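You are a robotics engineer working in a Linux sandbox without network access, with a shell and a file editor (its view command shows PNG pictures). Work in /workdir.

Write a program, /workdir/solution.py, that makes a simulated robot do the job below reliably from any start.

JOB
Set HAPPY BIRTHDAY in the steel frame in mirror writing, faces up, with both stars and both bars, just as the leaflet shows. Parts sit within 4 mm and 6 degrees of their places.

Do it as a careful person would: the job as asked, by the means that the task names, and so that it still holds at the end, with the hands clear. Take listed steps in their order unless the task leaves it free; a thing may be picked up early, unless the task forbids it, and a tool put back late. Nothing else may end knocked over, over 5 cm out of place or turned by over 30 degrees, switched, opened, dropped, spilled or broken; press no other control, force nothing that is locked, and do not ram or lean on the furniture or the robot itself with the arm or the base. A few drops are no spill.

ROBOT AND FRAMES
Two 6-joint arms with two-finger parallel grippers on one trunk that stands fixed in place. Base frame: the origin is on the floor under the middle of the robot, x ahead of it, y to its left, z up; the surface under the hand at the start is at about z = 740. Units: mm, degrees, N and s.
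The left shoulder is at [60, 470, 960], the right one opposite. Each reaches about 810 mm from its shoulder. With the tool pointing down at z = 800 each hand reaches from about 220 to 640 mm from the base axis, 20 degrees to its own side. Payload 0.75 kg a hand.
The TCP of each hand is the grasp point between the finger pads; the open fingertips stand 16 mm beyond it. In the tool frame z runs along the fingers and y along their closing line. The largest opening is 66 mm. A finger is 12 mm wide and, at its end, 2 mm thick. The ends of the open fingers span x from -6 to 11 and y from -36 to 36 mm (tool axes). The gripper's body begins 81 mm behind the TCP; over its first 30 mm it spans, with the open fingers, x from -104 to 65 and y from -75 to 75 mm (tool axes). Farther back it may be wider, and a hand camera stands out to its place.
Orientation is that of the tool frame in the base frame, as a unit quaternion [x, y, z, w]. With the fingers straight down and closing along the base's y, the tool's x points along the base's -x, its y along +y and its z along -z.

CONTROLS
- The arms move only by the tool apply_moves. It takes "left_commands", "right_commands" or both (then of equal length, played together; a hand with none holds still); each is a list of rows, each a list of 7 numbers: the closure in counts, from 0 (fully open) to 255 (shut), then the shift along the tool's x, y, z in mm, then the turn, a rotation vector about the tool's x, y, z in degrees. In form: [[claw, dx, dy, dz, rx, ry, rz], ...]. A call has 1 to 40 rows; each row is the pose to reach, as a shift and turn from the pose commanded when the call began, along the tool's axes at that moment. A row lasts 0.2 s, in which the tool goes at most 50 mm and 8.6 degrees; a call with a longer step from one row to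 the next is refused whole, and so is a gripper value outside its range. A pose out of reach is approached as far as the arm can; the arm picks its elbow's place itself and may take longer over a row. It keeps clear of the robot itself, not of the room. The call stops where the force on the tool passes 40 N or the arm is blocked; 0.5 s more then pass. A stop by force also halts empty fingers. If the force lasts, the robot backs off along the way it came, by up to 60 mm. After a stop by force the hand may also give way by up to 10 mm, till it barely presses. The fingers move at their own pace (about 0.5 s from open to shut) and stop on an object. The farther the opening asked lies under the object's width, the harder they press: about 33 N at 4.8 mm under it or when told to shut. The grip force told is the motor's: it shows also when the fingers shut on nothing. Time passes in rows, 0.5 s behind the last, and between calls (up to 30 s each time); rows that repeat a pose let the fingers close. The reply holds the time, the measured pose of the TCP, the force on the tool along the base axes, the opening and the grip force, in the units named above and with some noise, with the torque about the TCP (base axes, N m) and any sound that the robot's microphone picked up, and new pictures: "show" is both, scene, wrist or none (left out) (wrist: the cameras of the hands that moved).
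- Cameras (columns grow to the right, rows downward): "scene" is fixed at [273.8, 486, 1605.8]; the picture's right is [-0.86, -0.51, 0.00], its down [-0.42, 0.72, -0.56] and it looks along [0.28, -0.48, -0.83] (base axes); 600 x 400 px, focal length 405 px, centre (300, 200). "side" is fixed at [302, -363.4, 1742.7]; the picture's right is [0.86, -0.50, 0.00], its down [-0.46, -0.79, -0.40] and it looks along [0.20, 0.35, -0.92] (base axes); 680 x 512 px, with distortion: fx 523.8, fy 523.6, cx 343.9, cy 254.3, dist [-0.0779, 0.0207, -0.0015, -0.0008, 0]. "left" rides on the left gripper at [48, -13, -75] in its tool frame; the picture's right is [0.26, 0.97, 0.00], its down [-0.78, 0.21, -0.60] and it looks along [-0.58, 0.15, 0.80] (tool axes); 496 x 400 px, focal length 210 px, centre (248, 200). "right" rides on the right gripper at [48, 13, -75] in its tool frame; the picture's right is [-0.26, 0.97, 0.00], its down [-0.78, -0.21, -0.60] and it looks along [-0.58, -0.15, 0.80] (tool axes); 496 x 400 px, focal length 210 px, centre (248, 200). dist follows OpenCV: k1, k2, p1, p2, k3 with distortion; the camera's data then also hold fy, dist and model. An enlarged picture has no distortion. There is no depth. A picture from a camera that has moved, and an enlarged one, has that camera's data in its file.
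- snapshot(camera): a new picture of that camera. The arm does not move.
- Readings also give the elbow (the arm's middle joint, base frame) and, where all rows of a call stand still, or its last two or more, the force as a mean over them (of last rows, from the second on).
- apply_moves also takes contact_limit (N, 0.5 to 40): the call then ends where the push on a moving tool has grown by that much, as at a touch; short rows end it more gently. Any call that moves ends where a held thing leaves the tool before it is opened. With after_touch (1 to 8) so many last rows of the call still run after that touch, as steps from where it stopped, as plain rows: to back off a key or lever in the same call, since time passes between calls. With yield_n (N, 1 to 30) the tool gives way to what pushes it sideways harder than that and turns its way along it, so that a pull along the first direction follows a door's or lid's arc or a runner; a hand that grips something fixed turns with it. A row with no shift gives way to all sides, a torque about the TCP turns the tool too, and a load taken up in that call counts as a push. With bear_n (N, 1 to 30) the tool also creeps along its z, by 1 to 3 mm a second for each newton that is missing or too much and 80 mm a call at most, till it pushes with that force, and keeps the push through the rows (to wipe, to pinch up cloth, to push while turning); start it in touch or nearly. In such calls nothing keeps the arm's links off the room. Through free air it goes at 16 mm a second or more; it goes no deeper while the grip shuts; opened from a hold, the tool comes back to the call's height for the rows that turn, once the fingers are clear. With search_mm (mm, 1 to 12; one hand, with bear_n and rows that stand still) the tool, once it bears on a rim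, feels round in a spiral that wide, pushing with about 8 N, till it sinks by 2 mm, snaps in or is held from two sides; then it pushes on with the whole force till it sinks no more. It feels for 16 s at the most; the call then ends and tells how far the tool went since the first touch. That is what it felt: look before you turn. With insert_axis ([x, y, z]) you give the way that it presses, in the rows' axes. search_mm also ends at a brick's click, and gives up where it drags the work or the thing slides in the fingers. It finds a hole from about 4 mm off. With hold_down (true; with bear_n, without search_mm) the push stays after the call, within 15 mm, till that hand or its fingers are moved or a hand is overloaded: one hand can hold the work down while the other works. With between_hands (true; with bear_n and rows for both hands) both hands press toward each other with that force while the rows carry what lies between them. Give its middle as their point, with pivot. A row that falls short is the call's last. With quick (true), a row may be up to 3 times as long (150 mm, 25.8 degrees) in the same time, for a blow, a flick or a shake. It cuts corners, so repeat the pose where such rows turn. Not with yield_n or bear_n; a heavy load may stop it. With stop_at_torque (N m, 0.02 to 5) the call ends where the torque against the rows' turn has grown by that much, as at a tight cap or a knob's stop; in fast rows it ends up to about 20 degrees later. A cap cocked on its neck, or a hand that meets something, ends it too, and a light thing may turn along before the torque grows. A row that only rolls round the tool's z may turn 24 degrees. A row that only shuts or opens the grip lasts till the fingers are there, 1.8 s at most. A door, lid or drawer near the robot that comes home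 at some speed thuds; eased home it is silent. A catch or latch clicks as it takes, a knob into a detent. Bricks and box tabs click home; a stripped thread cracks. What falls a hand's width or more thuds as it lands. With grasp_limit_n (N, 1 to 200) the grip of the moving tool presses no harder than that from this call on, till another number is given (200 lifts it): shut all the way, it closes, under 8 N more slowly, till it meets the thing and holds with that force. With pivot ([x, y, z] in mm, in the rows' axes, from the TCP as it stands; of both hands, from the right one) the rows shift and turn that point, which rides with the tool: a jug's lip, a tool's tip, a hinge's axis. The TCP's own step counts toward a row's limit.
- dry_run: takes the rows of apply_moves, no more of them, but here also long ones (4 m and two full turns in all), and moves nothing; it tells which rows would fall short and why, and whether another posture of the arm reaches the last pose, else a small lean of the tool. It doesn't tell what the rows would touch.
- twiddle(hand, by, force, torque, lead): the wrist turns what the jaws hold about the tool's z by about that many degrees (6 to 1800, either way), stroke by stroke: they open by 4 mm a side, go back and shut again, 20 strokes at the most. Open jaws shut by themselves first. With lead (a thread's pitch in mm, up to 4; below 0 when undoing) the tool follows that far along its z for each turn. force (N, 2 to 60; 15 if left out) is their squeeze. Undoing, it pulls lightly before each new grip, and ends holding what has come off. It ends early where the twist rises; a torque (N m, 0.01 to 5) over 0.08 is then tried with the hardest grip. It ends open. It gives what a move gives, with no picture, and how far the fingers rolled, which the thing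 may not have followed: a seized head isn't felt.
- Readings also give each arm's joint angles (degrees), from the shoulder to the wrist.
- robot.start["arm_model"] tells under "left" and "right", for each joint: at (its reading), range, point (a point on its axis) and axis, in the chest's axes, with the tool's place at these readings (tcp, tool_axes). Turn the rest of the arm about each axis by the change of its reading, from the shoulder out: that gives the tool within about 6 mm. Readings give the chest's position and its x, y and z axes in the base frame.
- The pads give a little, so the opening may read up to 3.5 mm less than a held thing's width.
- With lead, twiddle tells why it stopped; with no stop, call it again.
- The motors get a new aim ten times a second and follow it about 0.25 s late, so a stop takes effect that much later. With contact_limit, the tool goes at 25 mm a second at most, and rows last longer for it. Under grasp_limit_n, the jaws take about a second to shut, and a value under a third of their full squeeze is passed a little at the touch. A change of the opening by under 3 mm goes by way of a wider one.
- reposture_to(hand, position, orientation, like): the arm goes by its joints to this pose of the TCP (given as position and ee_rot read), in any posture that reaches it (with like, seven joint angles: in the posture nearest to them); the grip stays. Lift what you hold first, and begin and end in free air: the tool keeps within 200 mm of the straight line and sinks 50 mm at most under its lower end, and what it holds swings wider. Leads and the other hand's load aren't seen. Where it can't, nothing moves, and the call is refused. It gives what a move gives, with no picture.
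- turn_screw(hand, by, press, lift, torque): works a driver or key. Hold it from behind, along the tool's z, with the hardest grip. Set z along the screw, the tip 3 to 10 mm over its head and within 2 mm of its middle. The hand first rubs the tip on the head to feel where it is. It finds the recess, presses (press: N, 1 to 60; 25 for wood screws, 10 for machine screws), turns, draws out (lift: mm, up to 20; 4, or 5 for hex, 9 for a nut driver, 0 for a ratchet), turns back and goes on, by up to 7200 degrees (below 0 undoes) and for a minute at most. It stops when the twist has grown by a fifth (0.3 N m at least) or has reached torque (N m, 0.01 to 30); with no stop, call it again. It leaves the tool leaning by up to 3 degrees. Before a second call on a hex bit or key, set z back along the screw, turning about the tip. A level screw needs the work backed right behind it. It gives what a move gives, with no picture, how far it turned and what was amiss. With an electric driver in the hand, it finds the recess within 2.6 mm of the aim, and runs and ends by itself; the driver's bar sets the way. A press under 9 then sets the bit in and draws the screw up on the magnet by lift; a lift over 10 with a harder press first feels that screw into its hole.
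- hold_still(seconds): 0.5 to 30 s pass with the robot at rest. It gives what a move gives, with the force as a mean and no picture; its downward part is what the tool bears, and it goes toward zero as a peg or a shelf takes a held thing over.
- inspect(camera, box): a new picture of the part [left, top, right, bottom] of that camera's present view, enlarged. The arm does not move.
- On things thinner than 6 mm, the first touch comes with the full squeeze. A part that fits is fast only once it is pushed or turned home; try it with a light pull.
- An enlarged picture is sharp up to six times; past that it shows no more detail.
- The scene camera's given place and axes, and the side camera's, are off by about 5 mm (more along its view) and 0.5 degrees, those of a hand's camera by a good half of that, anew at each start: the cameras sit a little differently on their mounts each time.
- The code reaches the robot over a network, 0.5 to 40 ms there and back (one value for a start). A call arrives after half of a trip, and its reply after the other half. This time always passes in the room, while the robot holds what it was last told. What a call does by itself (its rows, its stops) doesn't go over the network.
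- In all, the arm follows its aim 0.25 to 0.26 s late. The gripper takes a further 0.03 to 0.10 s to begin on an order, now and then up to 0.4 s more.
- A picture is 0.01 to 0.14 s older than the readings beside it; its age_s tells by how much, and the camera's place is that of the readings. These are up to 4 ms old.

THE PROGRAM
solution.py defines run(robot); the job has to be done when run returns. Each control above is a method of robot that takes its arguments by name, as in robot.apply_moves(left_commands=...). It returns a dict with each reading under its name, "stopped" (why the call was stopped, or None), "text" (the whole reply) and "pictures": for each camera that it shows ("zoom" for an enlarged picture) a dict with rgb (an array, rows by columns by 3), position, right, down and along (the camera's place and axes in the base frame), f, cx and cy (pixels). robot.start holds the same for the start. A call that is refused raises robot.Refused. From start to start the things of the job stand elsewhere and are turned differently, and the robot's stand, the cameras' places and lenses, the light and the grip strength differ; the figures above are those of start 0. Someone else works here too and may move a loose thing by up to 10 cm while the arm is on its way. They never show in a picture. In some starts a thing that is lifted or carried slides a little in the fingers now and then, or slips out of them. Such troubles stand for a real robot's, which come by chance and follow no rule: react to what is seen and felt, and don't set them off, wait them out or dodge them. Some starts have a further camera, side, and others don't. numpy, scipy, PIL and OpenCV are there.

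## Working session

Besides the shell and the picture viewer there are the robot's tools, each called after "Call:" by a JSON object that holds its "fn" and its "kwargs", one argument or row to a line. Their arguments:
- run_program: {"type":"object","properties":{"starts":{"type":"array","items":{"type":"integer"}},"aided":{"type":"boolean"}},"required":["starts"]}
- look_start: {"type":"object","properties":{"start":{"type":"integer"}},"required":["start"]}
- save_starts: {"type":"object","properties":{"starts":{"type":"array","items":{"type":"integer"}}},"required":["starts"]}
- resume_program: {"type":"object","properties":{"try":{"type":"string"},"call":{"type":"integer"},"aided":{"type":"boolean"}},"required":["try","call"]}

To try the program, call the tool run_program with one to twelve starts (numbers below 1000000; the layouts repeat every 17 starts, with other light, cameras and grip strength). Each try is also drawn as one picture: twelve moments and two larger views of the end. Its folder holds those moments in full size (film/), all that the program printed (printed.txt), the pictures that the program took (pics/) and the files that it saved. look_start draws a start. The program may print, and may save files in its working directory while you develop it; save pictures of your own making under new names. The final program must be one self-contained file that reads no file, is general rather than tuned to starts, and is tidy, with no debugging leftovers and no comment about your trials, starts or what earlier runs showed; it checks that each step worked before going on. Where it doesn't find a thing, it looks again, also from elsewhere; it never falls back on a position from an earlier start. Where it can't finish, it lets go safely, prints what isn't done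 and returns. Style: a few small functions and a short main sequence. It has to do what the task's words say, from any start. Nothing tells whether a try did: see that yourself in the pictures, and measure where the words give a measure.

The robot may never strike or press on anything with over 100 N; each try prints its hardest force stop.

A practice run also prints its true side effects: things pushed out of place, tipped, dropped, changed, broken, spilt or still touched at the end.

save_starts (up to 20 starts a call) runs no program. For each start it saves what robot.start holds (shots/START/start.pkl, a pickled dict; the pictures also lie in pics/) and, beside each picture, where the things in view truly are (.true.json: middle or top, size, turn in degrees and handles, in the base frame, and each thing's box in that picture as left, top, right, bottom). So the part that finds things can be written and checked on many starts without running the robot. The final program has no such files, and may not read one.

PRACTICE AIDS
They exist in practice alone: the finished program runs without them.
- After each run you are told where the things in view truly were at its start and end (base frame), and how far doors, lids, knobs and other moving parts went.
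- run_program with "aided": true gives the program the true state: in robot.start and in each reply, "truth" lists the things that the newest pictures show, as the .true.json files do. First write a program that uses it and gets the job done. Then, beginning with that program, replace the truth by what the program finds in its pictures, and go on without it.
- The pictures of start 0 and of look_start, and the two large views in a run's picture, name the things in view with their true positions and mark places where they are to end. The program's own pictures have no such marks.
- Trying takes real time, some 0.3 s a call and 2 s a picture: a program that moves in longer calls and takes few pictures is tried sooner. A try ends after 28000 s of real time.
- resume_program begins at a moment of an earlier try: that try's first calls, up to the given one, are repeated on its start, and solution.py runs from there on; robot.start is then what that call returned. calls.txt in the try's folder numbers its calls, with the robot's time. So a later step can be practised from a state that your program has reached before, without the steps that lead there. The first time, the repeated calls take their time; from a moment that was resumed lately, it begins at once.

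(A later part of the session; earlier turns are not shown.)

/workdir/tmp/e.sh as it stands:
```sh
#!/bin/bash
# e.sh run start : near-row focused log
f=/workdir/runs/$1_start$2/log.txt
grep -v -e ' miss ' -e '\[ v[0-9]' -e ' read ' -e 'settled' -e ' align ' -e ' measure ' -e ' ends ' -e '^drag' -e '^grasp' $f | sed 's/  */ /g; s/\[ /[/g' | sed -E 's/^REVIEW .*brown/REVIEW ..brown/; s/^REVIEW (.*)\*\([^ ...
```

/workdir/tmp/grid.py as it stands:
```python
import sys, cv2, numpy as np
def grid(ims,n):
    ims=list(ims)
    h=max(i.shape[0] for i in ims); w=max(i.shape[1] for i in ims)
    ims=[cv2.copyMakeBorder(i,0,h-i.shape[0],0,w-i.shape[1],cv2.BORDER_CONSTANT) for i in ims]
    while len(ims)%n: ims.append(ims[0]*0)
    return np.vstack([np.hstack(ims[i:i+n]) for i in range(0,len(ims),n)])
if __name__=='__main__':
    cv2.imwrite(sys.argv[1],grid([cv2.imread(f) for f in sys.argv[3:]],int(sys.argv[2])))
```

```bash
cd /workdir && tmp/e.sh 020 17 | sed -n '/gripped blue/,$p' | head -30;  sed -n '/gripped blue/,$p' runs/020_start17/log.txt | grep -v ' miss ' | head -50 | sed 's/  */ /g' | cut -c1-150; for s in 6 15 17 18 20 21; do echo == $s; grep -E 'TROUBLE|LOST|MISSING|STOPPED' runs/020_start$s/log.txt | head -5;  grep REVIEW runs/020_start$s/log.txt | tail -2 | cut -c1-420; done
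```

```text
gripped blue 13.0 [0. 0.97 -1.06 6.09 -0. 0. ] t 533.0
 hover blue [-2.43 7.3 63.4 -0.86 1.5 1.01] F [-4.4 -9.1 -1.4] w 13.0
 steered blue [-5.88 -50.52 16.41 0.3 0.29 -0.01] F [1. 2. 1.8] w 13.0
 slid blue [-8.26 -31.94 15.23 -0.16 -0.11 0.27] F [-6.2 -8.5 1.5] w 13.0
 slid blue [-10. -30.7 8.65 -0.15 4.96 0.6 ] F [0.9 6.9 -1.2] w 13.0
 slid blue [0.11 -29.74 8.16 -0.14 5.05 0.73] F [1.8 8.1 -2.1] w 13.0
 slid blue [0.93 -29.86 8. -0.28 0.61 0.16] F [-9.9 -13.6 11.4] w 13.8
 slid blue [0.33 -28.38 4.27 0.07 0.57 0.39] F [-5. -7.1 16.7] w 13.7
 relaxed blue [0.43 -28.69 4.37 0.07 0.59 0.28] F [-0.5 -0.9 1.5] w 13.7
REVIEW ..brown(0.7 0.0 -1) B(-0.1 -0.9 1) I(-1.3 -0.8 0) R(-1.3 -0.9 -0) T(-1.6 -0.8 0) H(-1.7 -0.9 -0) D(-1.7 -0.9 -0) A(-1.7 -1.0 0) Y(-1.9 -1.1 -0) blue(-4.3 -4.4 3) unseen [] t 563.0
gripped blue 13.0 [-0. -0.94 0.78 0.23 -0. 0. ] t 574.2
 TEXT stopped in row 6 (right hand): the held thing left the tool; the commanded pose is now the measured one
 STOPPED stopped in row 6 (right hand): the held thing left the tool; the commanded pose is now the measured one
LOST blue [309.89 -14.77 791.9 -0.69 -0.46 -86.67] t 576.1
TROUBLE the blue slipped out
REVIEW ..brown(0.7 0.0 -1) B(-0.2 -0.9 1) I(-0.7 -0.7 1) R(-0.7 -0.9 -0) T(-1.4 -0.9 -0) H(-1.9 -1.0 -0) D(-1.8 -0.9 -0) A(-1.8 -1.0 0) Y(-1.8 -1.1 -0) unseen [] t 580.6
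 bar blue [233.42 -18.4 750. 0. 0. -92.61] 0.82 0.93
 bar blue [310.45 0.18 750. 0. 0. -89.61] 0.34 0.03
 bar blue [334.3 1.45 750. 0. 0. -89.61] 0.39 -0.46
 bar blue [398.42 1.24 750. 0. 0. -86.61] 0.36 0.1
 bar blue [233.56 -18.52 750. 0. 0. -92.61] 0.66 0.89
 bar blue [304.27 -28.36 750. 0. 0. -176.61] 0.37 -0.11
 bar blue [233.39 -20.29 750. 0. 0. -92.61] 0.82 0.95
 bar blue [230.93 -19.79 740. 0. 0. -91.65] 0.77 0.93
 bar blue [232.78 44.19 740. 0. 0. -91.65] 0.32 0.94
 bar blue [231.26 -18.75 740. 0. 0. -92.61] 0.71 0.94
 bar blue [233.59 43.5 740. 0. 0. -92.61] 0.32 0.95
 bar blue [232.55 -20.33 750. 0. 0. -92.61] 0.78 0.95
 bar blue [301.74 -38.27 750. 0. 0. 0.39] 0.34 -0.06
 bar blue [234.13 -18.46 750. 0. 0. -92.61] 0.56 0.9
gripped blue 13.0 [ 0. 0.97 -1.06 6.09 -0. 0. ] t 533.0
 measure blue [ 0.26 0.75 -2.43 -0.94 0.67 -0.82] 0.95 
 [ v047_blue ]
 align right frame [ 0.16 -6. 7.1 -0.14 -4.12 0.74] 0.4
 [ v048_fram ]
 align right frame [-7.8 -6.17 6.9 -0.11 -3.5 0.62] 0.94
 [ v049_fram ]
 hover blue [-2.43 7.3 63.4 -0.86 1.5 1.01] F [-4.4 -9.1 -1.4] w 13.0
 settled 2 [-1.86 0.24 -0.82 0.12 0.3 0.31]
 settled 1 [-1.16 -0.78 -1.91 -0.29 0.29 0.01]
 steered blue [ -5.88 -50.52 16.41 0.3 0.29 -0.01] F [1. 2. 1.8] w 13.0
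 slid blue [ -8.26 -31.94 15.23 -0.16 -0.11 0.27] F [-6.2 -8.5 1.5] w 13.0
 slid blue [-10. -30.7 8.65 -0.15 4.96 0.6 ] F [ 0.9 6.9 -1.2] w 13.0
 slid blue [ 0.11 -29.74 8.16 -0.14 5.05 0.73] F [ 1.8 8.1 -2.1] w 13.0
 slid blue [ 0.93 -29.86 8. -0.28 0.61 0.16] F [ -9.9 -13.6 11.4] w 13.8
 slid blue [ 0.33 -28.38 4.27 0.07 0.57 0.39] F [-5. -7.1 16.7] w 13.7
 relaxed blue [ 0.43 -28.69 4.37 0.07 0.59 0.28] F [-0.5 -0.9 1.5] w 13.7
 align right frame [-9.01 -5.64 7.36 -1.06 -3.95 -0.84] 0.64
 [ v050_fram ]
 align right frame [ 1.1 -6.8 7.61 -0.52 -4.81 -0.47] 1.0
 measure * [-0.1 -0.45 0. 0. 0. -0.06] 1.0 0.98
 measure Y [-0.04 -0.36 0. 0. 0. 0.03] 1.0 0.98
 measure P [-0. -0.18 0. 0. 0. 0.13] 1.0 0.98
 measure P [-0.02 -0.17 -0. 0. 0. 0.05] 1.0 0.96
 measure A [-0.01 -0.17 0. 0. 0. 0.11] 0.99 0.95
 measure H [-0.02 -0.22 -0. 0. 0. 0.16] 1.0 0.93
 measure * [-0.08 -0.35 -0. 0. 0. -0. ] 1.0 0.98
 measure B [-0.49 -0.9 0. 0. 0. 0. ] 0.79 0.71
 measure I [-1.17 -0.78 0. 0. 0. -0.17] 1.0 0.89
 measure R [-1.28 -0.87 -0. 0. 0. 0.11] 1.0 0.91
 measure T [-1.29 -0.79 -0. 0. 0. -0.07] 1.0 0.96
 measure H [-1.29 -0.95 0. 0. 0. -0.09] 1.0 0.96
 measure D [-1.09 -0.9 0. 0. 0. -0.07] 1.0 0.91
 measure A [-0.64 -0.95 0. 0. 0. -0.06] 1.0 0.94
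 measure Y [-0.33 -1.1 0. 0. 0. -0.03] 1.0 0.89
 measure blue [-3.73 -4.34 0. 0. 0. 2.97] 0.69 
 [ v051_blue ]
 ends 0.73
 [ v052_review ]
REVIEW *(0.2 -0.5 0) Y(0.4 -0.4 -0) P(0.6 -0.2 -0) P(0.5 -0.2 0) A(0.5 -0.2 0) H(0.6 -0.2 0) *(0.9 -0.4 0) brown(0.7 0.0 -1) B(-0.1 -0.9 1) I(-1.3 -0.
 align right frame [-8.5 -2.62 6.23 0.04 -4.42 0.55] 0.7
 [ v053_fram ]
 align right frame [-14.83 -1.32 5.67 -0.76 -6.07 3.11] 0.79
 [ v054_fram ]
 align right frame [-8.5 -2.62 6.23 0.04 -4.42 0.55] 0.7
 [ v055_fram ]
 measure blue [-1.28 3.77 0. 0. 0. -0.57] 0.79 
 [ v056_blue ]
 ends 0.9
grasp blue [ 310.56 -10.95 771. -180. 10. -176.55] [ 61.88 44.62 -16.24 -3.44 58.91 63.41]
== 6
REVIEW *(1.3 -0.7 0) Y(1.6 -0.7 -0) P(1.9 -0.5 -0) P(1.8 -0.5 -0) A(1.8 -0.6 -0) H(2.1 -0.6 -0) *(2.4 -0.8 -0) brown(1.0 -0.5 0) B(1.1 -8.4 1) I(0.4 -8.0 -0) R(0.6 -9.0 -1) T(0.3 -9.5 -0) H(0.2 -6.5 -0) D(0.3 -7.4 -0) A(0.3 -10.2 0) Y(-0.7 -11.2 1) unseen [] t 527.4
REVIEW *(1.0 -0.8 0) Y(1.4 -0.8 0) P(1.7 -0.6 -0) P(1.6 -0.6 0) A(1.7 -0.7 -0) H(2.1 -0.8 -0) *(2.4 -0.9 -0) brown(1.0 0.0 0) B(1.1 -1.3 1) I(0.4 -1.2 -0) R(0.5 -1.3 -1) T(0.1 -1.2 -0) H(-0.0 -1.4 -0) D(-0.0 -1.1 -0) A(-0.0 -1.2 0) Y(-0.2 -1.4 0) blue(-0.7 -2.6 -0) unseen [] t 564.1
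== 15
REVIEW *(0.9 -0.7 0) Y(1.2 -0.6 -0) P(1.4 -0.5 -0) P(1.4 -0.4 0) A(1.4 -0.4 -0) H(1.7 -0.5 -0) *(2.3 -0.6 0) brown(1.1 -0.3 0) B(0.5 -9.4 1) I(-0.1 -8.8 0) R(-0.1 -4.5 -1) T(-0.5 -6.7 -0) H(-0.7 -9.7 -0) D(-0.7 -9.7 -1) A(-0.7 -8.5 0) Y(-0.9 -7.3 -0) unseen [] t 545.9
REVIEW *(0.9 -0.9 0) Y(1.2 -0.9 -0) P(1.5 -0.7 -0) P(1.4 -0.7 0) A(1.5 -0.8 -0) H(1.8 -0.9 -0) *(2.4 -1.0 -0) brown(1.1 0.0 0) B(0.2 -1.5 1) I(-0.6 -1.4 -0) R(-0.6 -1.4 -1) T(-1.1 -1.3 -0) H(-1.2 -1.4 -0) D(-1.2 -1.1 -0) A(-1.2 -1.1 0) Y(-1.3 -1.3 -0) blue(-0.2 -2.8 5) unseen [] t 578.6
== 17
  STOPPED stopped in row 6 (right hand): the held thing left the tool; the commanded pose is now the measured one
LOST blue [309.89 -14.77 791.9   -0.69  -0.46 -86.67] t 576.1
TROUBLE the blue slipped out
TROUBLE the blue was not found
TROUBLE the blue was not found
REVIEW *(0.2 -0.5 0) Y(0.4 -0.4 -0) P(0.6 -0.2 -0) P(0.5 -0.2 0) A(0.5 -0.2 0) H(0.6 -0.2 0) *(0.9 -0.4 0) brown(0.7 0.0 -1) B(-0.1 -0.9 1) I(-1.3 -0.8 0) R(-1.3 -0.9 -0) T(-1.6 -0.8 0) H(-1.7 -0.9 -0) D(-1.7 -0.9 -0) A(-1.7 -1.0 0) Y(-1.9 -1.1 -0) blue(-4.3 -4.4 3) unseen [] t 563.0
REVIEW *(0.2 -0.6 0) Y(0.4 -0.5 -0) P(0.6 -0.4 -0) P(0.4 -0.4 0) A(0.4 -0.3 0) H(0.4 -0.4 0) *(0.6 -0.6 0) brown(0.7 0.0 -1) B(-0.2 -0.9 1) I(-0.7 -0.7 1) R(-0.7 -0.9 -0) T(-1.4 -0.9 -0) H(-1.9 -1.0 -0) D(-1.8 -0.9 -0) A(-1.8 -1.0 0) Y(-1.8 -1.1 -0) unseen [] t 580.6
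== 18
REVIEW *(0.4 -0.5 0) Y(0.5 -0.5 -0) P(0.6 -0.3 -0) P(0.6 -0.3 -0) A(0.5 -0.4 -0) H(0.8 -0.4 -0) *(1.3 -0.5 -0) brown(0.3 -0.5 0) B(0.3 -8.2 1) I(-0.3 -6.7 -0) R(-0.3 -7.2 -1) T(-0.7 -9.8 -0) H(-0.7 -9.3 -0) D(-0.8 -10.4 -0) A(-1.0 -9.1 0) Y(-1.2 -9.5 -0) unseen [] t 524.8
REVIEW *(0.4 -0.6 0) Y(0.6 -0.5 -0) P(0.8 -0.4 -0) P(0.7 -0.4 -0) A(0.7 -0.4 -0) H(0.9 -0.5 0) *(1.3 -0.6 -0) brown(0.3 0.0 0) B(-0.0 -1.0 1) I(-0.6 -0.9 0) R(-0.6 -1.0 -1) T(-0.9 -0.8 -0) H(-1.0 -1.0 -0) D(-1.0 -0.7 -0) A(-1.0 -0.8 0) Y(-1.3 -0.9 -0) blue(-1.3 -2.2 0) unseen [] t 564.0
== 20
REVIEW *(0.5 -0.7 0) Y(0.9 -0.7 -0) P(1.1 -0.5 -0) P(1.1 -0.6 0) A(1.1 -0.6 0) H(1.2 -0.7 -0) *(1.6 -0.8 -0) brown(0.9 -0.4 0) B(0.7 -8.3 0) I(0.1 -7.6 -0) R(0.0 -11.4 -1) T(-0.3 -9.9 -0) H(-0.3 -8.4 -0) D(-0.3 -8.7 -0) A(-0.4 -10.4 0) Y(-1.3 -9.2 -0) unseen [] t 527.3
REVIEW *(0.2 -0.7 0) Y(0.4 -0.5 0) P(0.6 -0.4 -0) P(0.6 -0.3 0) A(0.6 -0.3 0) H(0.7 -0.3 0) *(1.2 -0.4 0) brown(0.9 0.0 0) B(-0.1 -0.8 0) I(-0.6 -0.7 -0) R(-0.6 -0.8 -0) T(-1.0 -0.8 0) H(-1.0 -1.0 0) D(-1.0 -0.8 -0) A(-1.0 -1.0 0) Y(-1.3 -1.1 0) blue(-0.2 -2.3 -0) unseen [] t 564.9
== 21
REVIEW *(0.3 -0.5 0) Y(0.7 -0.5 -0) P(1.0 -0.3 -0) P(1.0 -0.3 0) A(1.0 -0.3 0) H(1.3 -0.4 -0) *(1.8 -0.5 -0) brown(1.0 -0.2 -0) B(0.5 -11.7 1) I(0.0 -12.0 0) R(0.0 -8.9 -0) T(-0.3 -8.3 -0) H(-0.4 -9.6 -0) D(-0.5 -9.4 -0) A(-0.5 -10.5 0) Y(-1.2 -10.3 -0) unseen [] t 533.7
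REVIEW *(0.4 -0.6 0) Y(0.9 -0.6 -0) P(1.2 -0.5 -0) P(1.2 -0.4 0) A(1.2 -0.4 0) H(1.4 -0.5 0) *(2.0 -0.6 -0) brown(1.0 0.0 -0) B(0.7 -1.0 1) I(0.2 -0.9 -0) R(0.2 -1.0 -0) T(-0.2 -0.9 -0) H(-0.3 -1.0 -0) D(-0.3 -0.8 -0) A(-0.2 -0.9 0) Y(-0.8 -1.1 -0) blue(-0.1 -2.2 1) unseen [] t 571.6
```

```bash
cd /workdir && sed -n '/LOST blue/,$p' runs/020_start17/log.txt | grep -v -e ' miss ' -e 'measure [A-Z*] ' | head -32 | sed 's/  */ /g' | cut -c1-130;  python3 tmp/grid.py tmp/g1.png 4 runs/020_start17/v049* runs/020_start17/v051* runs/020_start17/v05[3-6]* runs/020_start17/v05[89]* runs/020_start17/v06[0-1]* $(ls runs/020_start15/*blue.jpg | tail -1)  $(ls runs/020_start6/*blue.jpg | tail -1)
```

```text
LOST blue [309.89 -14.77 791.9 -0.69 -0.46 -86.67] t 576.1
TROUBLE the blue slipped out
 align right frame [-13.16 -4.02 6.05 -1.76 -5.1 0.01] 0.79
 [ v057_fram ]
 align right frame [ 1.16 -7.57 6.84 -0.58 -5.12 -0.55] 1.0
 [ v058_review ]
REVIEW *(0.2 -0.6 0) Y(0.4 -0.5 -0) P(0.6 -0.4 -0) P(0.4 -0.4 0) A(0.4 -0.3 0) H(0.4 -0.4 0) *(0.6 -0.6 0) brown(0.7 0.0 -1) B(-0.
 align right frame [ 0.94 -2.43 8.26 0.38 -5.19 -0.75] 1.0
 [ v059_seek ]
 bar blue [233.42 -18.4 750. 0. 0. -92.61] 0.82 0.93
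 measure blue [ 0.81 -0.69 -4.01 -10.67 -0.57 -0.07] 0.51 
 [ v060_blue ]
 ends 0.92
 bar blue [310.45 0.18 750. 0. 0. -89.61] 0.34 0.03
 align right frame [ 0.75 -5.89 7.02 -0.74 -5.41 -0.85] 1.0
 [ v061_seek ]
 bar blue [334.3 1.45 750. 0. 0. -89.61] 0.39 -0.46
 bar blue [398.42 1.24 750. 0. 0. -86.61] 0.36 0.1
 align left frame [ 4.24 -14.8 -1.07 0.52 -2.72 -7.14] 0.99
 [ v062_seek ]
 bar blue [233.56 -18.52 750. 0. 0. -92.61] 0.66 0.89
 measure blue [ 0.58 -6.03 -19.32 -14.05 5.05 1.61] 0.36 
 [ v063_blue ]
 ends 0.47
 bar blue [ 304.27 -28.36 750. 0. 0. -176.61] 0.37 -0.11
 align right frame [-2.86 -2.95 8.2 -0.25 -5.07 -0.39] 1.0
 [ v064_seek ]
 bar blue [233.39 -20.29 750. 0. 0. -92.61] 0.82 0.95
 measure blue [-3. -2.61 -0.65 3.87 -4.8 1.12] 0.63 
 [ v065_blue ]
 ends 0.89
 align right frame [-0.3 0.09 8.27 0.45 -5.28 -0.38] 0.99
```

View /workdir/tmp/g1.png

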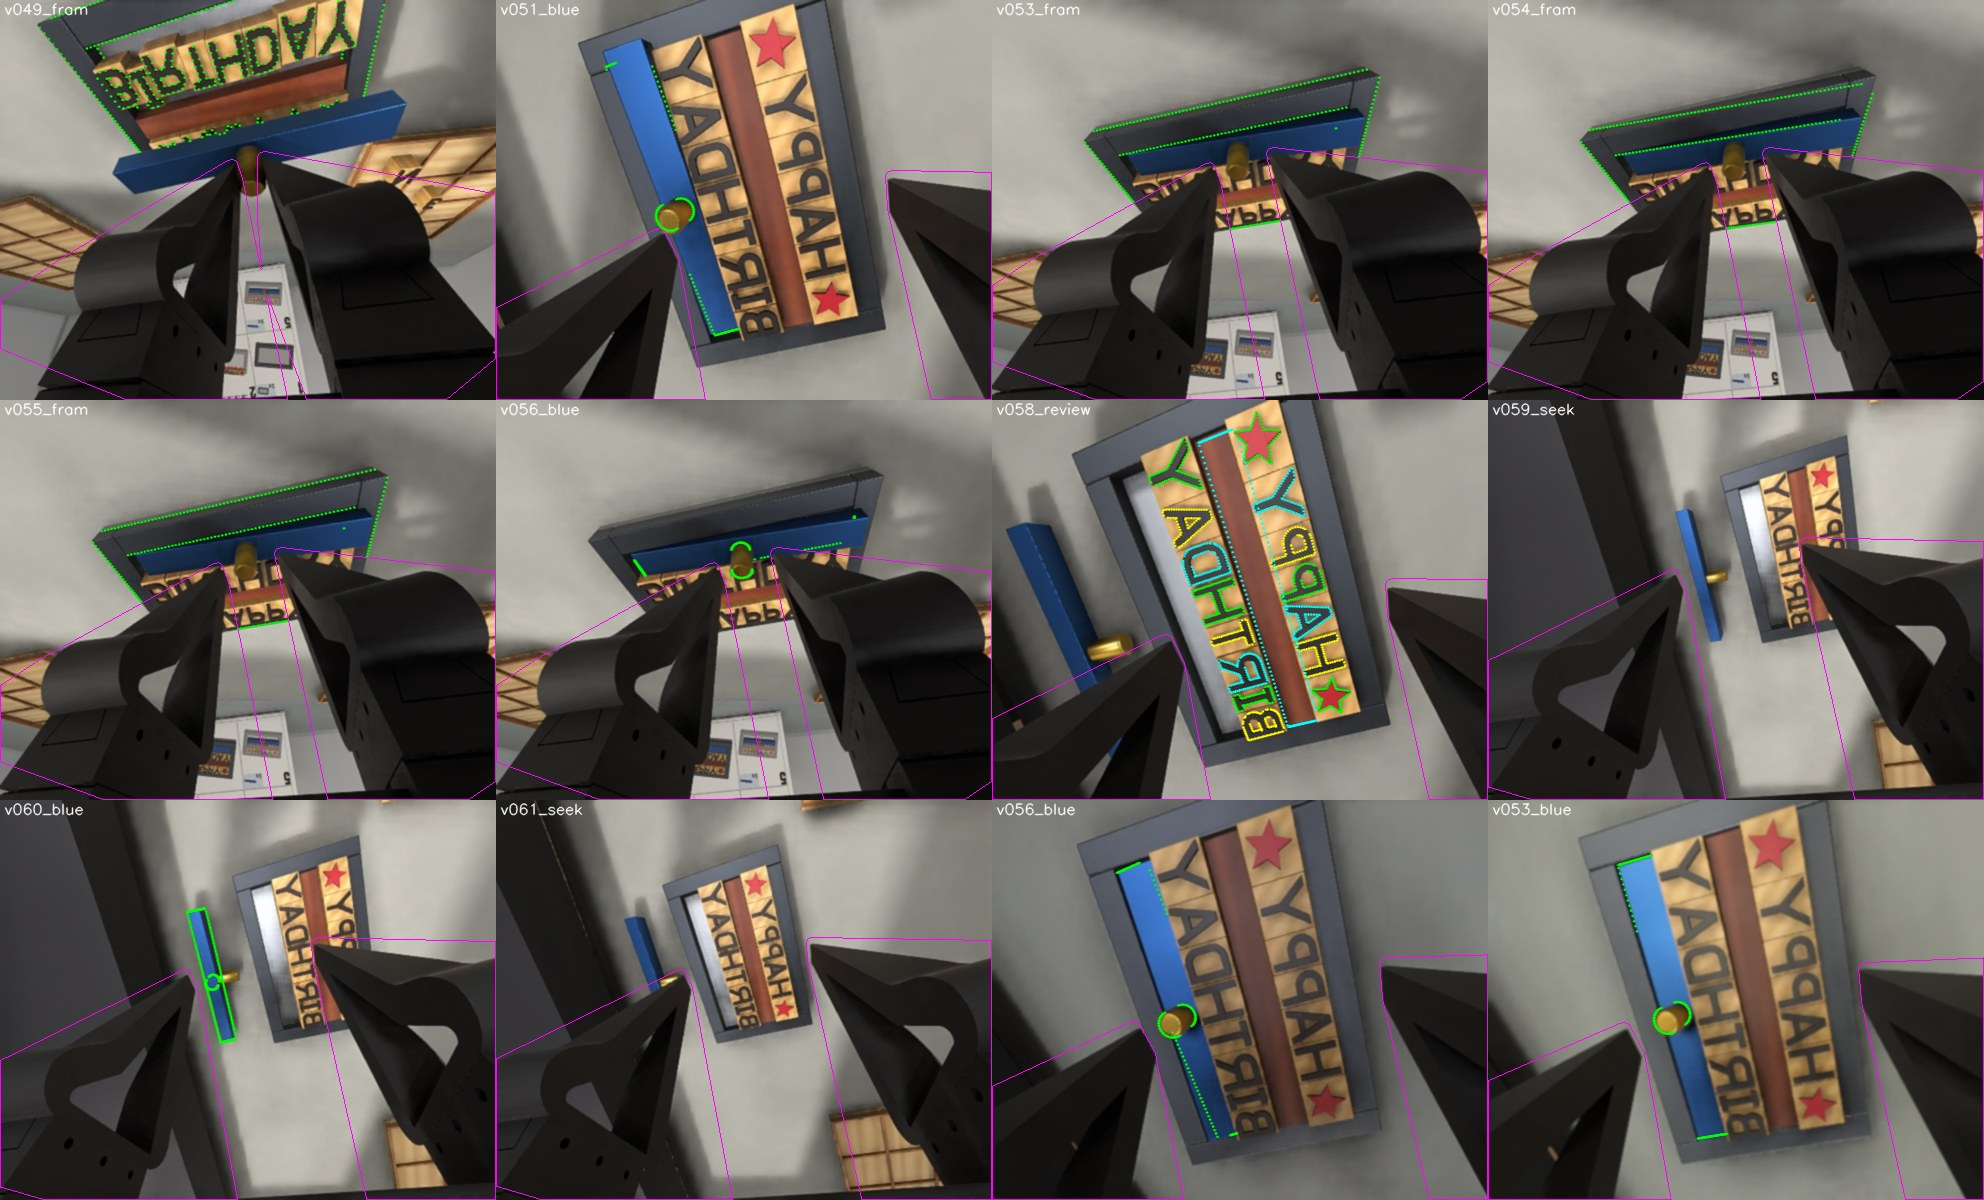

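```bash
cd /workdir; ls dev; wc -l dev/*
```

```text
ba.py
base0.py
build.sh
devlog.py
p1.py
p2.py
p3.py
p4.py
p5.py
tools.py
vt.py
x1.py
  111 dev/ba.py
   58 dev/base0.py
    7 dev/build.sh
   39 dev/devlog.py
  262 dev/p1.py
  165 dev/p2.py
  227 dev/p3.py
  278 dev/p4.py
  430 dev/p5.py
   24 dev/tools.py
   17 dev/vt.py
    1 dev/x1.py
 1619 total
```

```bash
cd /workdir; cat dev/p1* dev/p2*
```

```text
"""Set HAPPY BIRTHDAY in the steel frame, in the order of the leaflet.

The frame is drawn to where both arms reach it. Each part is then found with a hand camera,
carried over, brought up against its neighbour and lowered along it. The arms' readings are
only good to some millimetres and degrees, so every look also corrects the hand's pose
against the type case or the frame. Units: mm and degrees. A thing's own axes: x to the right,
y away from the reader, z up from the middle of its underside.
"""
import itertools
from collections import Counter, namedtuple
from contextlib import suppress
from functools import lru_cache

import cv2
import numpy as np
from scipy.ndimage import maximum_filter1d
from scipy.spatial.distance import cdist
from scipy.spatial.transform import Rotation

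TABLE = 740.0
CASE_FLOOR, FRAME_FLOOR = TABLE + 8, TABLE + 10
INNER_X, INNER_Y, WALL, WALL_HEIGHT = 78.65, 45.1, 15.0, 13.0
DEPTH, BODY, RELIEF = 25.2, 20.0, 3.0
WIDTHS = {"A": 20.5, "B": 18.4, "D": 19.6, "E": 15.5, "H": 21.5, "I": 12.1, "N": 23.3, "P": 17.6,
          "R": 22.4, "T": 16.4, "Y": 24.3, "*": 26.9}
SIZES = {kind: (width, DEPTH, BODY) for kind, width in WIDTHS.items()}
SIZES.update(brown=(155.3, 17.7, 13.2), blue=(155.3, 19.4, 12.0))
KNOB_TOP, KNOB_RADIUS = 34.0, 6.7

# Weights on log red, green and blue in which a thing stands out from what lies round it.
INK = (-2.0, 0.0, 1.2)
RED = (3.0, -3.0, 0.0)
BLUE = (-1.0, 0.0, 1.0)
WOOD = (1.5, 0.0, -1.5)
STEEL = (-1.5, -2.5, 3.0)
DARK = (-0.3, -0.4, -0.3)


class Trouble(Exception):
    """A step that could not be done."""


class OutOfReach(Trouble):
    """A pose that the arm cannot take."""


# ---------------------------------------------------------------- poses

def pose(position=(0, 0, 0), rotation=np.eye(3)):
    result = np.eye(4)
    result[:3, :3], result[:3, 3] = rotation, position
    return result


def shift(x=0.0, y=0.0, z=0.0):
    return pose((x, y, z))


def turn(axes, *angles):
    return pose(rotation=Rotation.from_euler(axes, angles if len(angles) > 1 else angles[0], degrees=True).as_matrix())


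def twist(vector):
    """The pose for a shift and a rotation vector."""
    return pose(vector[:3], Rotation.from_rotvec(vector[3:], degrees=True).as_matrix())


def untwist(motion):
    return np.r_[motion[:3, 3], Rotation.from_matrix(motion[:3, :3]).as_rotvec(degrees=True)]


def inverse(place):
    return pose(-place[:3, :3].T @ place[:3, 3], place[:3, :3].T)


def carry(place, points):
    return np.asarray(points, float) @ place[:3, :3].T + place[:3, 3]


def upright(x, y, z, yaw):
    return shift(x, y, z) @ turn("z", yaw)


def yaw_of(place):
    return np.degrees(np.arctan2(place[1, 0], place[0, 0]))


def lean_of(place):
    return np.degrees(np.arccos(np.clip(place[2, 2], -1, 1)))


def wrap(angle, period=360):
    return (angle + period / 2) % period - period / 2


def difference(goal, place):
    """The shift and the turn, along the base axes, that take place to goal."""
    return untwist(pose(goal[:3, 3] - place[:3, 3], goal[:3, :3] @ place[:3, :3].T))


def moved(place, step):
    """The pose after a shift and a turn about its own origin, along the base axes."""
    return pose(place[:3, 3] + step[:3], twist(step)[:3, :3] @ place[:3, :3])


# ---------------------------------------------------------------- shapes
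# An outline has a row for each point on an edge: place (3), outward normal (3), direction of
# the edge (3), height of the side wall under it (1) and the colour weights of the thing (3).

def edge(start, end, outward, drop, colour, spacing=2.5):
    start, end = np.asarray(start, float), np.asarray(end, float)
    length = np.linalg.norm(end - start)
    count = max(2, int(length / spacing))
    points = start + np.outer((np.arange(count) + 0.5) / count, end - start)
    return np.c_[points, np.tile(np.r_[outward, (end - start) / length, drop, colour], (count, 1))]


def rectangle(left, right, near, far, top, drop, colour, hollow=False, spacing=2.5):
    corners = np.array([(left, near, top), (right, near, top), (right, far, top), (left, far, top)])[::-1 if hollow else 1]
    sides = np.roll(corners, -1, axis=0) - corners
    normals = np.cross(sides, (0, 0, 1)) / np.linalg.norm(sides, axis=1, keepdims=True)
    return np.vstack([edge(a, a + side, normal, drop, colour, spacing) for a, side, normal in zip(corners, sides, normals)])


def placed(outline, place):
    rotation = place[:3, :3].T
    return np.c_[carry(place, outline[:, :3]), outline[:, 3:6] @ rotation, outline[:, 6:9] @ rotation, outline[:, 9:]]


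def bowl(stem, left, top, bottom, radius):
    """The middle line of a stroke that runs from a stem round to the left and back."""
    quarter = np.radians(np.arange(90, 181, 10))
    arc = radius * np.c_[1 + np.cos(quarter), np.sin(quarter) - 1]
    return [(stem, top), *(arc + (left, top)), *(arc[::-1] * (1, -1) + (left, bottom)), (stem, bottom)]


def stem(x):
    return [(x, -13), (x, 13)]


def beam(y, left=-13, right=13):
    return [(left, y), (right, y)]


STROKES = {
    "A": [[(-8.3, -13), (0, 11), (8.3, -13)], beam(-4, -5, 5)],
    "B": [stem(6), bowl(6, -5.15, 9.25, 0.5, 4.37), bowl(6, -6, 0.5, -9.25, 4.87)],
    "D": [stem(6.6), bowl(6.6, -6.6, 9.25, -9.25, 6.1)],
    "E": [stem(4.55), beam(9.25), beam(-9.25), beam(0, -2.2)],
    "H": [stem(-7.55), stem(7.55), beam(0.2)],
    "I": [stem(0), beam(9.25), beam(-9.25)],
    "N": [stem(-8.5), stem(8.5), [(-8, -11), (8, 11)]],
    "P": [stem(5.55), bowl(5.55, -5.6, 9.25, -1.05, 5.15)],
    "R": [stem(8), bowl(8, -6.95, 9.25, -0.5, 4.87), [(0, -0.5), (-8.8, -13)]],
    "T": [stem(0), beam(9.25)],
    "Y": [[(-10, 13), (0, -0.6), (10, 13)], [(0, -0.6), (0, -13)]],
}


@lru_cache(None)
def glyph(kind):
    """The raised face of a block as a mask of 32 by 32 mm, at 10 px a mm."""
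    def pixels(points):
        return np.int32(np.round((np.array(points) * (10, -10) + 159.5) * 16))

    mask = np.zeros((320, 320), np.uint8)
    if kind == "*":
        angles, radii = np.radians(90 + 36 * np.arange(10)), np.tile([10.85, 4.93], 5)
        return cv2.fillPoly(mask, [pixels(np.c_[radii * np.cos(angles), radii * np.sin(angles) - 0.7])], 1, shift=4)
    cv2.polylines(mask, [pixels(stroke) for stroke in STROKES[kind]], False, 1, 34, shift=4)
    along = abs(np.arange(320) - 159.5) / 10
    return mask * np.uint8(np.outer(along < 11, along < WIDTHS[kind] / 2 - 1.45))


@lru_cache(None)
def glyph_outline(kind):
    rows = []
    for contour in cv2.findContours(glyph(kind), cv2.RETR_LIST, cv2.CHAIN_APPROX_NONE)[0]:
        corners = (cv2.approxPolyDP(contour, 1.5, True)[:, 0] - 159.5) / (10, -10)
        for start, end in zip(corners, np.roll(corners, -1, axis=0)):
            length = np.linalg.norm(end - start)
            if length > 1.5:
                outward = (end[1] - start[1]) / length, (start[0] - end[0]) / length, 0
                rows.append(edge((*start, BODY + RELIEF), (*end, BODY + RELIEF), outward, RELIEF,
                                 RED if kind == "*" else INK, spacing=1.2))
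    return np.vstack(rows)


def body_outline(kind, spacing=2.5):
    width, depth, height = SIZES[kind]
    colour = {"brown": RED, "blue": BLUE}.get(kind, WOOD)
    return rectangle(-width / 2, width / 2, -depth / 2, depth / 2, height, height, colour, spacing=spacing)


def ends_outline(kind):
    outline = body_outline(kind, spacing=0.6)
    return outline[outline[:, 3] != 0]


def bar_outline(kind):
    return np.vstack([body_outline(kind), ends_outline(kind)])


def knob_outline():
    rim = edge((KNOB_RADIUS, -1, KNOB_TOP), (KNOB_RADIUS, 1, KNOB_TOP), (1, 0, 0), KNOB_TOP - SIZES["blue"][2], WOOD)
    return np.vstack([placed(rim, turn("z", angle)) for angle in range(0, 360, 12)])


def part_outline(kind):
    if kind == "blue":
        return np.vstack([bar_outline(kind), knob_outline()])
    return glyph_outline(kind) if kind in WIDTHS else bar_outline(kind)


def case_outline():
    """The compartments of a type case: their floors are lighter than the dividers round them."""
    columns, rows = [(-111.3, -37), (-33, 33), (37, 111.3)], [(2, 60), (-60, -2), (-127.2, -64)]
    cells = [(*column, *row) for column in columns for row in rows] + [(-111.3, 111.3, 64, 125.6)]
    outline = np.vstack([rectangle(*cell, 3.0, 3.0, RED, hollow=True, spacing=6) for cell in cells])
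    rim = (abs(outline[:, 0]) > 111) | (abs(outline[:, 1]) > 125.5)
    outline[rim, 2] = outline[rim, 9] = 7.2
    return outline


def rim_outline():
    return rectangle(-115, 115, -130.8, 129.2, 7.2, 15.2, WOOD, spacing=5)


def frame_outline():
    x, y = INNER_X, INNER_Y
    return np.vstack([rectangle(-x, x, -y, y, WALL_HEIGHT, WALL_HEIGHT, STEEL, hollow=True),
                      rectangle(-x - WALL, x + WALL, -y - WALL, y + WALL, WALL_HEIGHT, WALL_HEIGHT, STEEL)])


def solid(kind, place):
    """A part as a box that hides what lies behind it: its pose and two opposite corners."""
    width, depth, height = SIZES[kind]
    return place, np.array([-width / 2, -depth / 2, 0]), np.array([width / 2, depth / 2, height])


def walls(frame):
    x, y, top = INNER_X, INNER_Y, WALL_HEIGHT
    spans = [(-x - WALL, -y, -x, y), (x, -y, x + WALL, y), (-x, -y - WALL, x, -y), (-x, y, x, y + WALL)]
    return [(frame, np.array([a, b, 0]), np.array([c, d, top])) for a, b, c, d in spans]


def fingertip_outline(opening):
    """The edges of both fingers near their ends, from the point midway between the tips."""
    rows = []
    for side in (-1, 1):
        y = side * opening / 2
        rows += [edge((5, y, 0), (-5, y, 0), (0, -side * 0.5, 1), 0, DARK, 0.7),
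                 edge((-5, y, 0), (-9.6, y, -22), (-1, -side * 0.5, 0), 0, DARK, 1.5),
                 edge((5, y + side * 1.4, 0), (8.4, y + side * 10.6, -22), (0.5, side * 0.2, 0.5), 0, DARK, 1.5)]
    return np.vstack(rows)


FINGER = np.array([(x, y, z) for z, xs, ys in [(0, (-5, 5), (0, 1.5)), (-45, (-15, 12), (0, 21)), (-66, (-42, 22), (0, 32)),
                                             (-80, (-104, 22), (0, 45))]
                   for x in xs for y in ys], float)


# ---------------------------------------------------------------- seeing

class View:
    """A picture with the pose of its camera and a mask of the pixels that the fingers cover."""

    def __init__(self, picture, correction=np.eye(4)):
        axes = np.stack([picture["right"], picture["down"], picture["along"]], axis=1)
        self.eye = correction @ pose(picture["position"], Rotation.from_matrix(axes).as_matrix())
        self.focal, self.centre = picture["f"], np.array([picture["cx"], picture["cy"]]) - 0.5
        rgb = np.float32(picture["rgb"])
        if picture.get("dist") is not None:
            lens = np.array([[self.focal, 0, self.centre[0]], [0, self.focal, self.centre[1]], [0, 0, 1]])
            rgb = cv2.undistort(rgb, lens, np.asarray(picture["dist"], float))
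        self.log = np.log(cv2.GaussianBlur(rgb, (0, 0), 0.8) + 25)
        self.covered = np.zeros(rgb.shape[:2], np.uint8)

    def pixels(self, points):
        local = carry(inverse(self.eye), points)
        return local[..., :2] / np.maximum(local[..., 2:], 1.0) * self.focal + self.centre

    def cover(self, points):
        hull = cv2.convexHull(np.int32(self.pixels(points)))
        cv2.fillConvexPoly(self.covered, hull, 1)
        cv2.polylines(self.covered, [hull], True, 1, 7)

    def shows(self, pixels):
        covered = cv2.remap(self.covered, np.float32(pixels), None, cv2.INTER_NEAREST, borderValue=1)
        return covered == 0

    def sample(self, pixels):
        return cv2.remap(self.log, np.float32(pixels), None, cv2.INTER_LINEAR, borderMode=cv2.BORDER_REPLICATE)

    def plan(self, place, half, scale):
        """The xy plane of a pose as seen from straight above, and where the picture shows it."""
        steps = (np.arange(2 * int(half * scale)) + 0.5) / scale - int(half * scale) / scale
        x, y = np.meshgrid(steps, -steps)
        pixels = self.pixels(carry(place, np.stack([x, y, 0 * x], axis=-1)))
        return self.sample(pixels), self.shows(pixels)


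def hidden(points, eye, solids):
    """Which points have a box between them and the camera."""
    result = np.zeros(len(points), bool)
    for place, low, high in solids:
        local = carry(inverse(place), points)
        rays = carry(inverse(place), eye) - local + 1e-9
        first, second = (low + 0.2 - local) / rays, (high - 0.2 - local) / rays
        enter, leave = np.minimum(first, second).max(axis=1), np.maximum(first, second).min(axis=1)
        result |= (enter < leave) & (leave > 0)
    return result


def contour(outline, eye):
    """Where a thing ends as seen from eye: at the foot of the side walls that face it, else at their top."""
    facing = np.sum(outline[:, 3:6] * (eye - outline[:, :3]), axis=1) > 0
    return outline[:, :3] + np.cross(outline[:, 6:9], outline[:, 3:6]) * (facing * outline[:, 9])[:, None]


def silhouette(view, outline, solids):
    """The visible points of an outline: places, pixels, outward normals in the picture, colours."""
    eye = view.eye[:3, 3]
    points = contour(outline, eye)
    pixels = view.pixels(points)
    along = view.pixels(points + outline[:, 6:9]) - pixels
    normals = along[:, ::-1] * (1, -1) / np.maximum(np.linalg.norm(along, axis=1, keepdims=True), 1e-6)
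    normals *= np.sign(np.sum(normals * (view.pixels(points + outline[:, 3:6]) - pixels), axis=1, keepdims=True))
    seen = view.shows(pixels[None])[0] & ~hidden(points + 0.5 * outline[:, 3:6], eye, solids)
    return points[seen], pixels[seen], normals[seen], outline[seen, 10:]


def edges_near(view, pixels, normals, colours, reach):
    """Across each point: how clear an edge of its colour lies at each pixel, and exactly where."""
    steps = np.arange(-reach - 2, reach + 3)
    across = pixels[:, None] + normals[:, None] * steps[:, None]
    along = (normals[:, ::-1] * (1, -1))[:, None]
    level = np.einsum("ijk,ik->ij", sum(view.sample(across + along * k) for k in (-1.5, 0, 1.5)) / 3, colours)
    fall = level[:, :-2] - level[:, 2:]
    before, middle, after = fall[:, :-2], fall[:, 1:-1], fall[:, 2:]
    peak = (middle > before) & (middle >= after) & (middle > 0.03) & view.shows(across[:, 2:-2])
    offsets = steps[2:-2] + peak * 0.5 * (before - after) / np.minimum(before - 2 * middle + after, -1e-6)
    return peak * middle ** 2 / (middle ** 2 + 0.15 ** 2), offsets


def best_guess(clearness, slopes, free):
    """The motion, in units of its spread, that lays most points on edges, by a narrowing random search."""
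    random, reach = np.random.default_rng(0), clearness.shape[1] // 2
    mean, cover, rows = np.zeros(6), np.diag(free * 1.3 ** 2), np.arange(len(slopes))
    for count in (3000, 800, 600, 400, 400):
        guesses = random.multivariate_normal(mean, cover, count)
        tolerance = np.sqrt(np.mean(np.sum(slopes @ cover * slopes, axis=1))) / 4
        blunt = maximum_filter1d(clearness, 2 * int(tolerance + 1) + 1, axis=1)
        scores = blunt[rows, np.clip(np.rint(guesses @ slopes.T).astype(int) + reach, 0, 2 * reach)].mean(axis=1)
        best = guesses[np.argsort(0.004 * np.sum(guesses ** 2, axis=1) - scores)[:20]]
        mean, cover = best[:8].mean(axis=0), 1.2 * np.cov(best.T) + 0.03 * cover
    return mean


def fit(view, outline, pivot, spread, solids=()):
    """Lay an outline on its edges in a picture.

    spread tells how far off it may be, as a shift and a turn in the axes of pivot. Returns the
    motion that brings it there and the share of its visible points that then lie on an edge.
    """
    spread, state, share = np.asarray(spread, float), np.zeros(6), 0.0
    for stage in range(4):
        motion = pivot @ twist(state * spread) @ inverse(pivot)
        points, pixels, normals, colours = silhouette(view, placed(outline, motion), solids)
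        if len(points) < 20:
            return np.eye(4), 0.0
        nudges = [pivot @ twist((state + step) * spread) @ inverse(motion @ pivot) for step in 0.01 * np.eye(6)]
        slopes = np.stack([np.sum((view.pixels(carry(m, points)) - pixels) * normals, axis=1) for m in nudges], 1) * 100
        doubt = np.sqrt(np.mean(np.sum(slopes ** 2, axis=1)))
        reach = int(np.clip(3.5 * doubt, 6, 120)) if stage == 0 else 8
        clearness, offsets = edges_near(view, pixels, normals, colours, reach)
        some = slice(None, None, 1 + len(points) // 400)
        step = best_guess(clearness[some], slopes[some], spread > 0) if stage == 0 else np.zeros(6)
        for blur in [(3, 2), (3, 2.2, 1.6), (1.6, 1.2), (1.1, 1.0, 0.9)][stage]:
            weights = clearness * np.exp(-0.5 * ((offsets - (slopes @ step)[:, None]) / blur) ** 2)
            total = weights.sum(axis=1)
            trust = slopes.T * total / (total + 0.15) / 2.0 ** 2
            targets = np.sum(weights * offsets, axis=1) / np.maximum(total, 1e-9)
            step = np.linalg.solve(trust @ slopes + np.eye(6), trust @ targets - state)
        state += step
        share = np.mean(np.any((clearness > 0.15) & (abs(offsets - (slopes @ step)[:, None]) < 1.6), axis=1))
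    return pivot @ twist(state * spread) @ inverse(pivot), share


def search(view, outline, around, half, yaws, scale, count=1):
    """The likeliest poses of a thing that stands within half of around, each with its score."""
    top, eye = outline[:, 2].max(), carry(inverse(around), view.eye[:3, 3])
    margin = int(np.linalg.norm(outline[:, :2], axis=1).max() * scale + 2 * outline[:, 9].max() * scale + 2)
    image, shown = view.plan(around @ shift(z=top), (int(half * scale) + margin + 0.01) / scale, scale)
    level = image @ np.float32(outline[0, 10:])
    fall = np.dstack([-cv2.Sobel(level, -1, 1, 0), cv2.Sobel(level, -1, 0, 1)]) / 4
    fall *= (cv2.erode(np.uint8(shown), None) / np.hypot(np.linalg.norm(fall, axis=2), 0.2))[..., None]
    scores = []
    for yaw in yaws:
        turned = placed(outline, turn("z", yaw))
        points = contour(turned, eye)
        flat = points[:, :2] + (eye - points)[:, :2] * (top - points[:, 2:]) / (eye[2] - points[:, 2:])
        cells = np.clip(np.rint(flat * (scale, -scale)).astype(int) + margin, 0, 2 * margin)
        template = np.zeros((2 * margin + 1, 2 * margin + 1, 2), np.float32)
        np.add.at(template, (cells[:, 1], cells[:, 0]), turned[:, 3:5] / len(cells))
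        scores.append(cv2.matchTemplate(fall, template, cv2.TM_CCORR))
    best, which, found = np.max(scores, axis=0), np.argmax(scores, axis=0), []
    for _ in range(count):
        _, score, _, (column, row) = cv2.minMaxLoc(best)
        x, y = (np.array([column, row]) + 0.5 - len(best) / 2) / (scale, -scale)
        found.append((around @ upright(x, y, 0, yaws[which[row, column]]), score))
        cv2.circle(best, (column, row), int(0.6 * margin), -1, -1)
    return found


def likeness(view, kind, place):
    """How well the face of a block at this pose matches the glyph of a kind, from -1 to 1."""
    image, shown = view.plan(place @ shift(z=BODY + RELIEF), 16, 2)
    along = abs(np.arange(64) - 31.5) / 2
    face = shown & np.outer(along < DEPTH / 2 - 0.5, along < WIDTHS[kind] / 2 - 0.5)
    model = cv2.GaussianBlur(cv2.resize(np.float32(glyph(kind)), (64, 64), interpolation=cv2.INTER_AREA), (0, 0), 1)
    level = image @ np.float32(RED if kind == "*" else INK)
    if face.sum() < 2.5 * DEPTH * WIDTHS[kind] or level[face].std() < 0.05:
        return 0.0
    return np.corrcoef(level[face], model[face])[0, 1]
```

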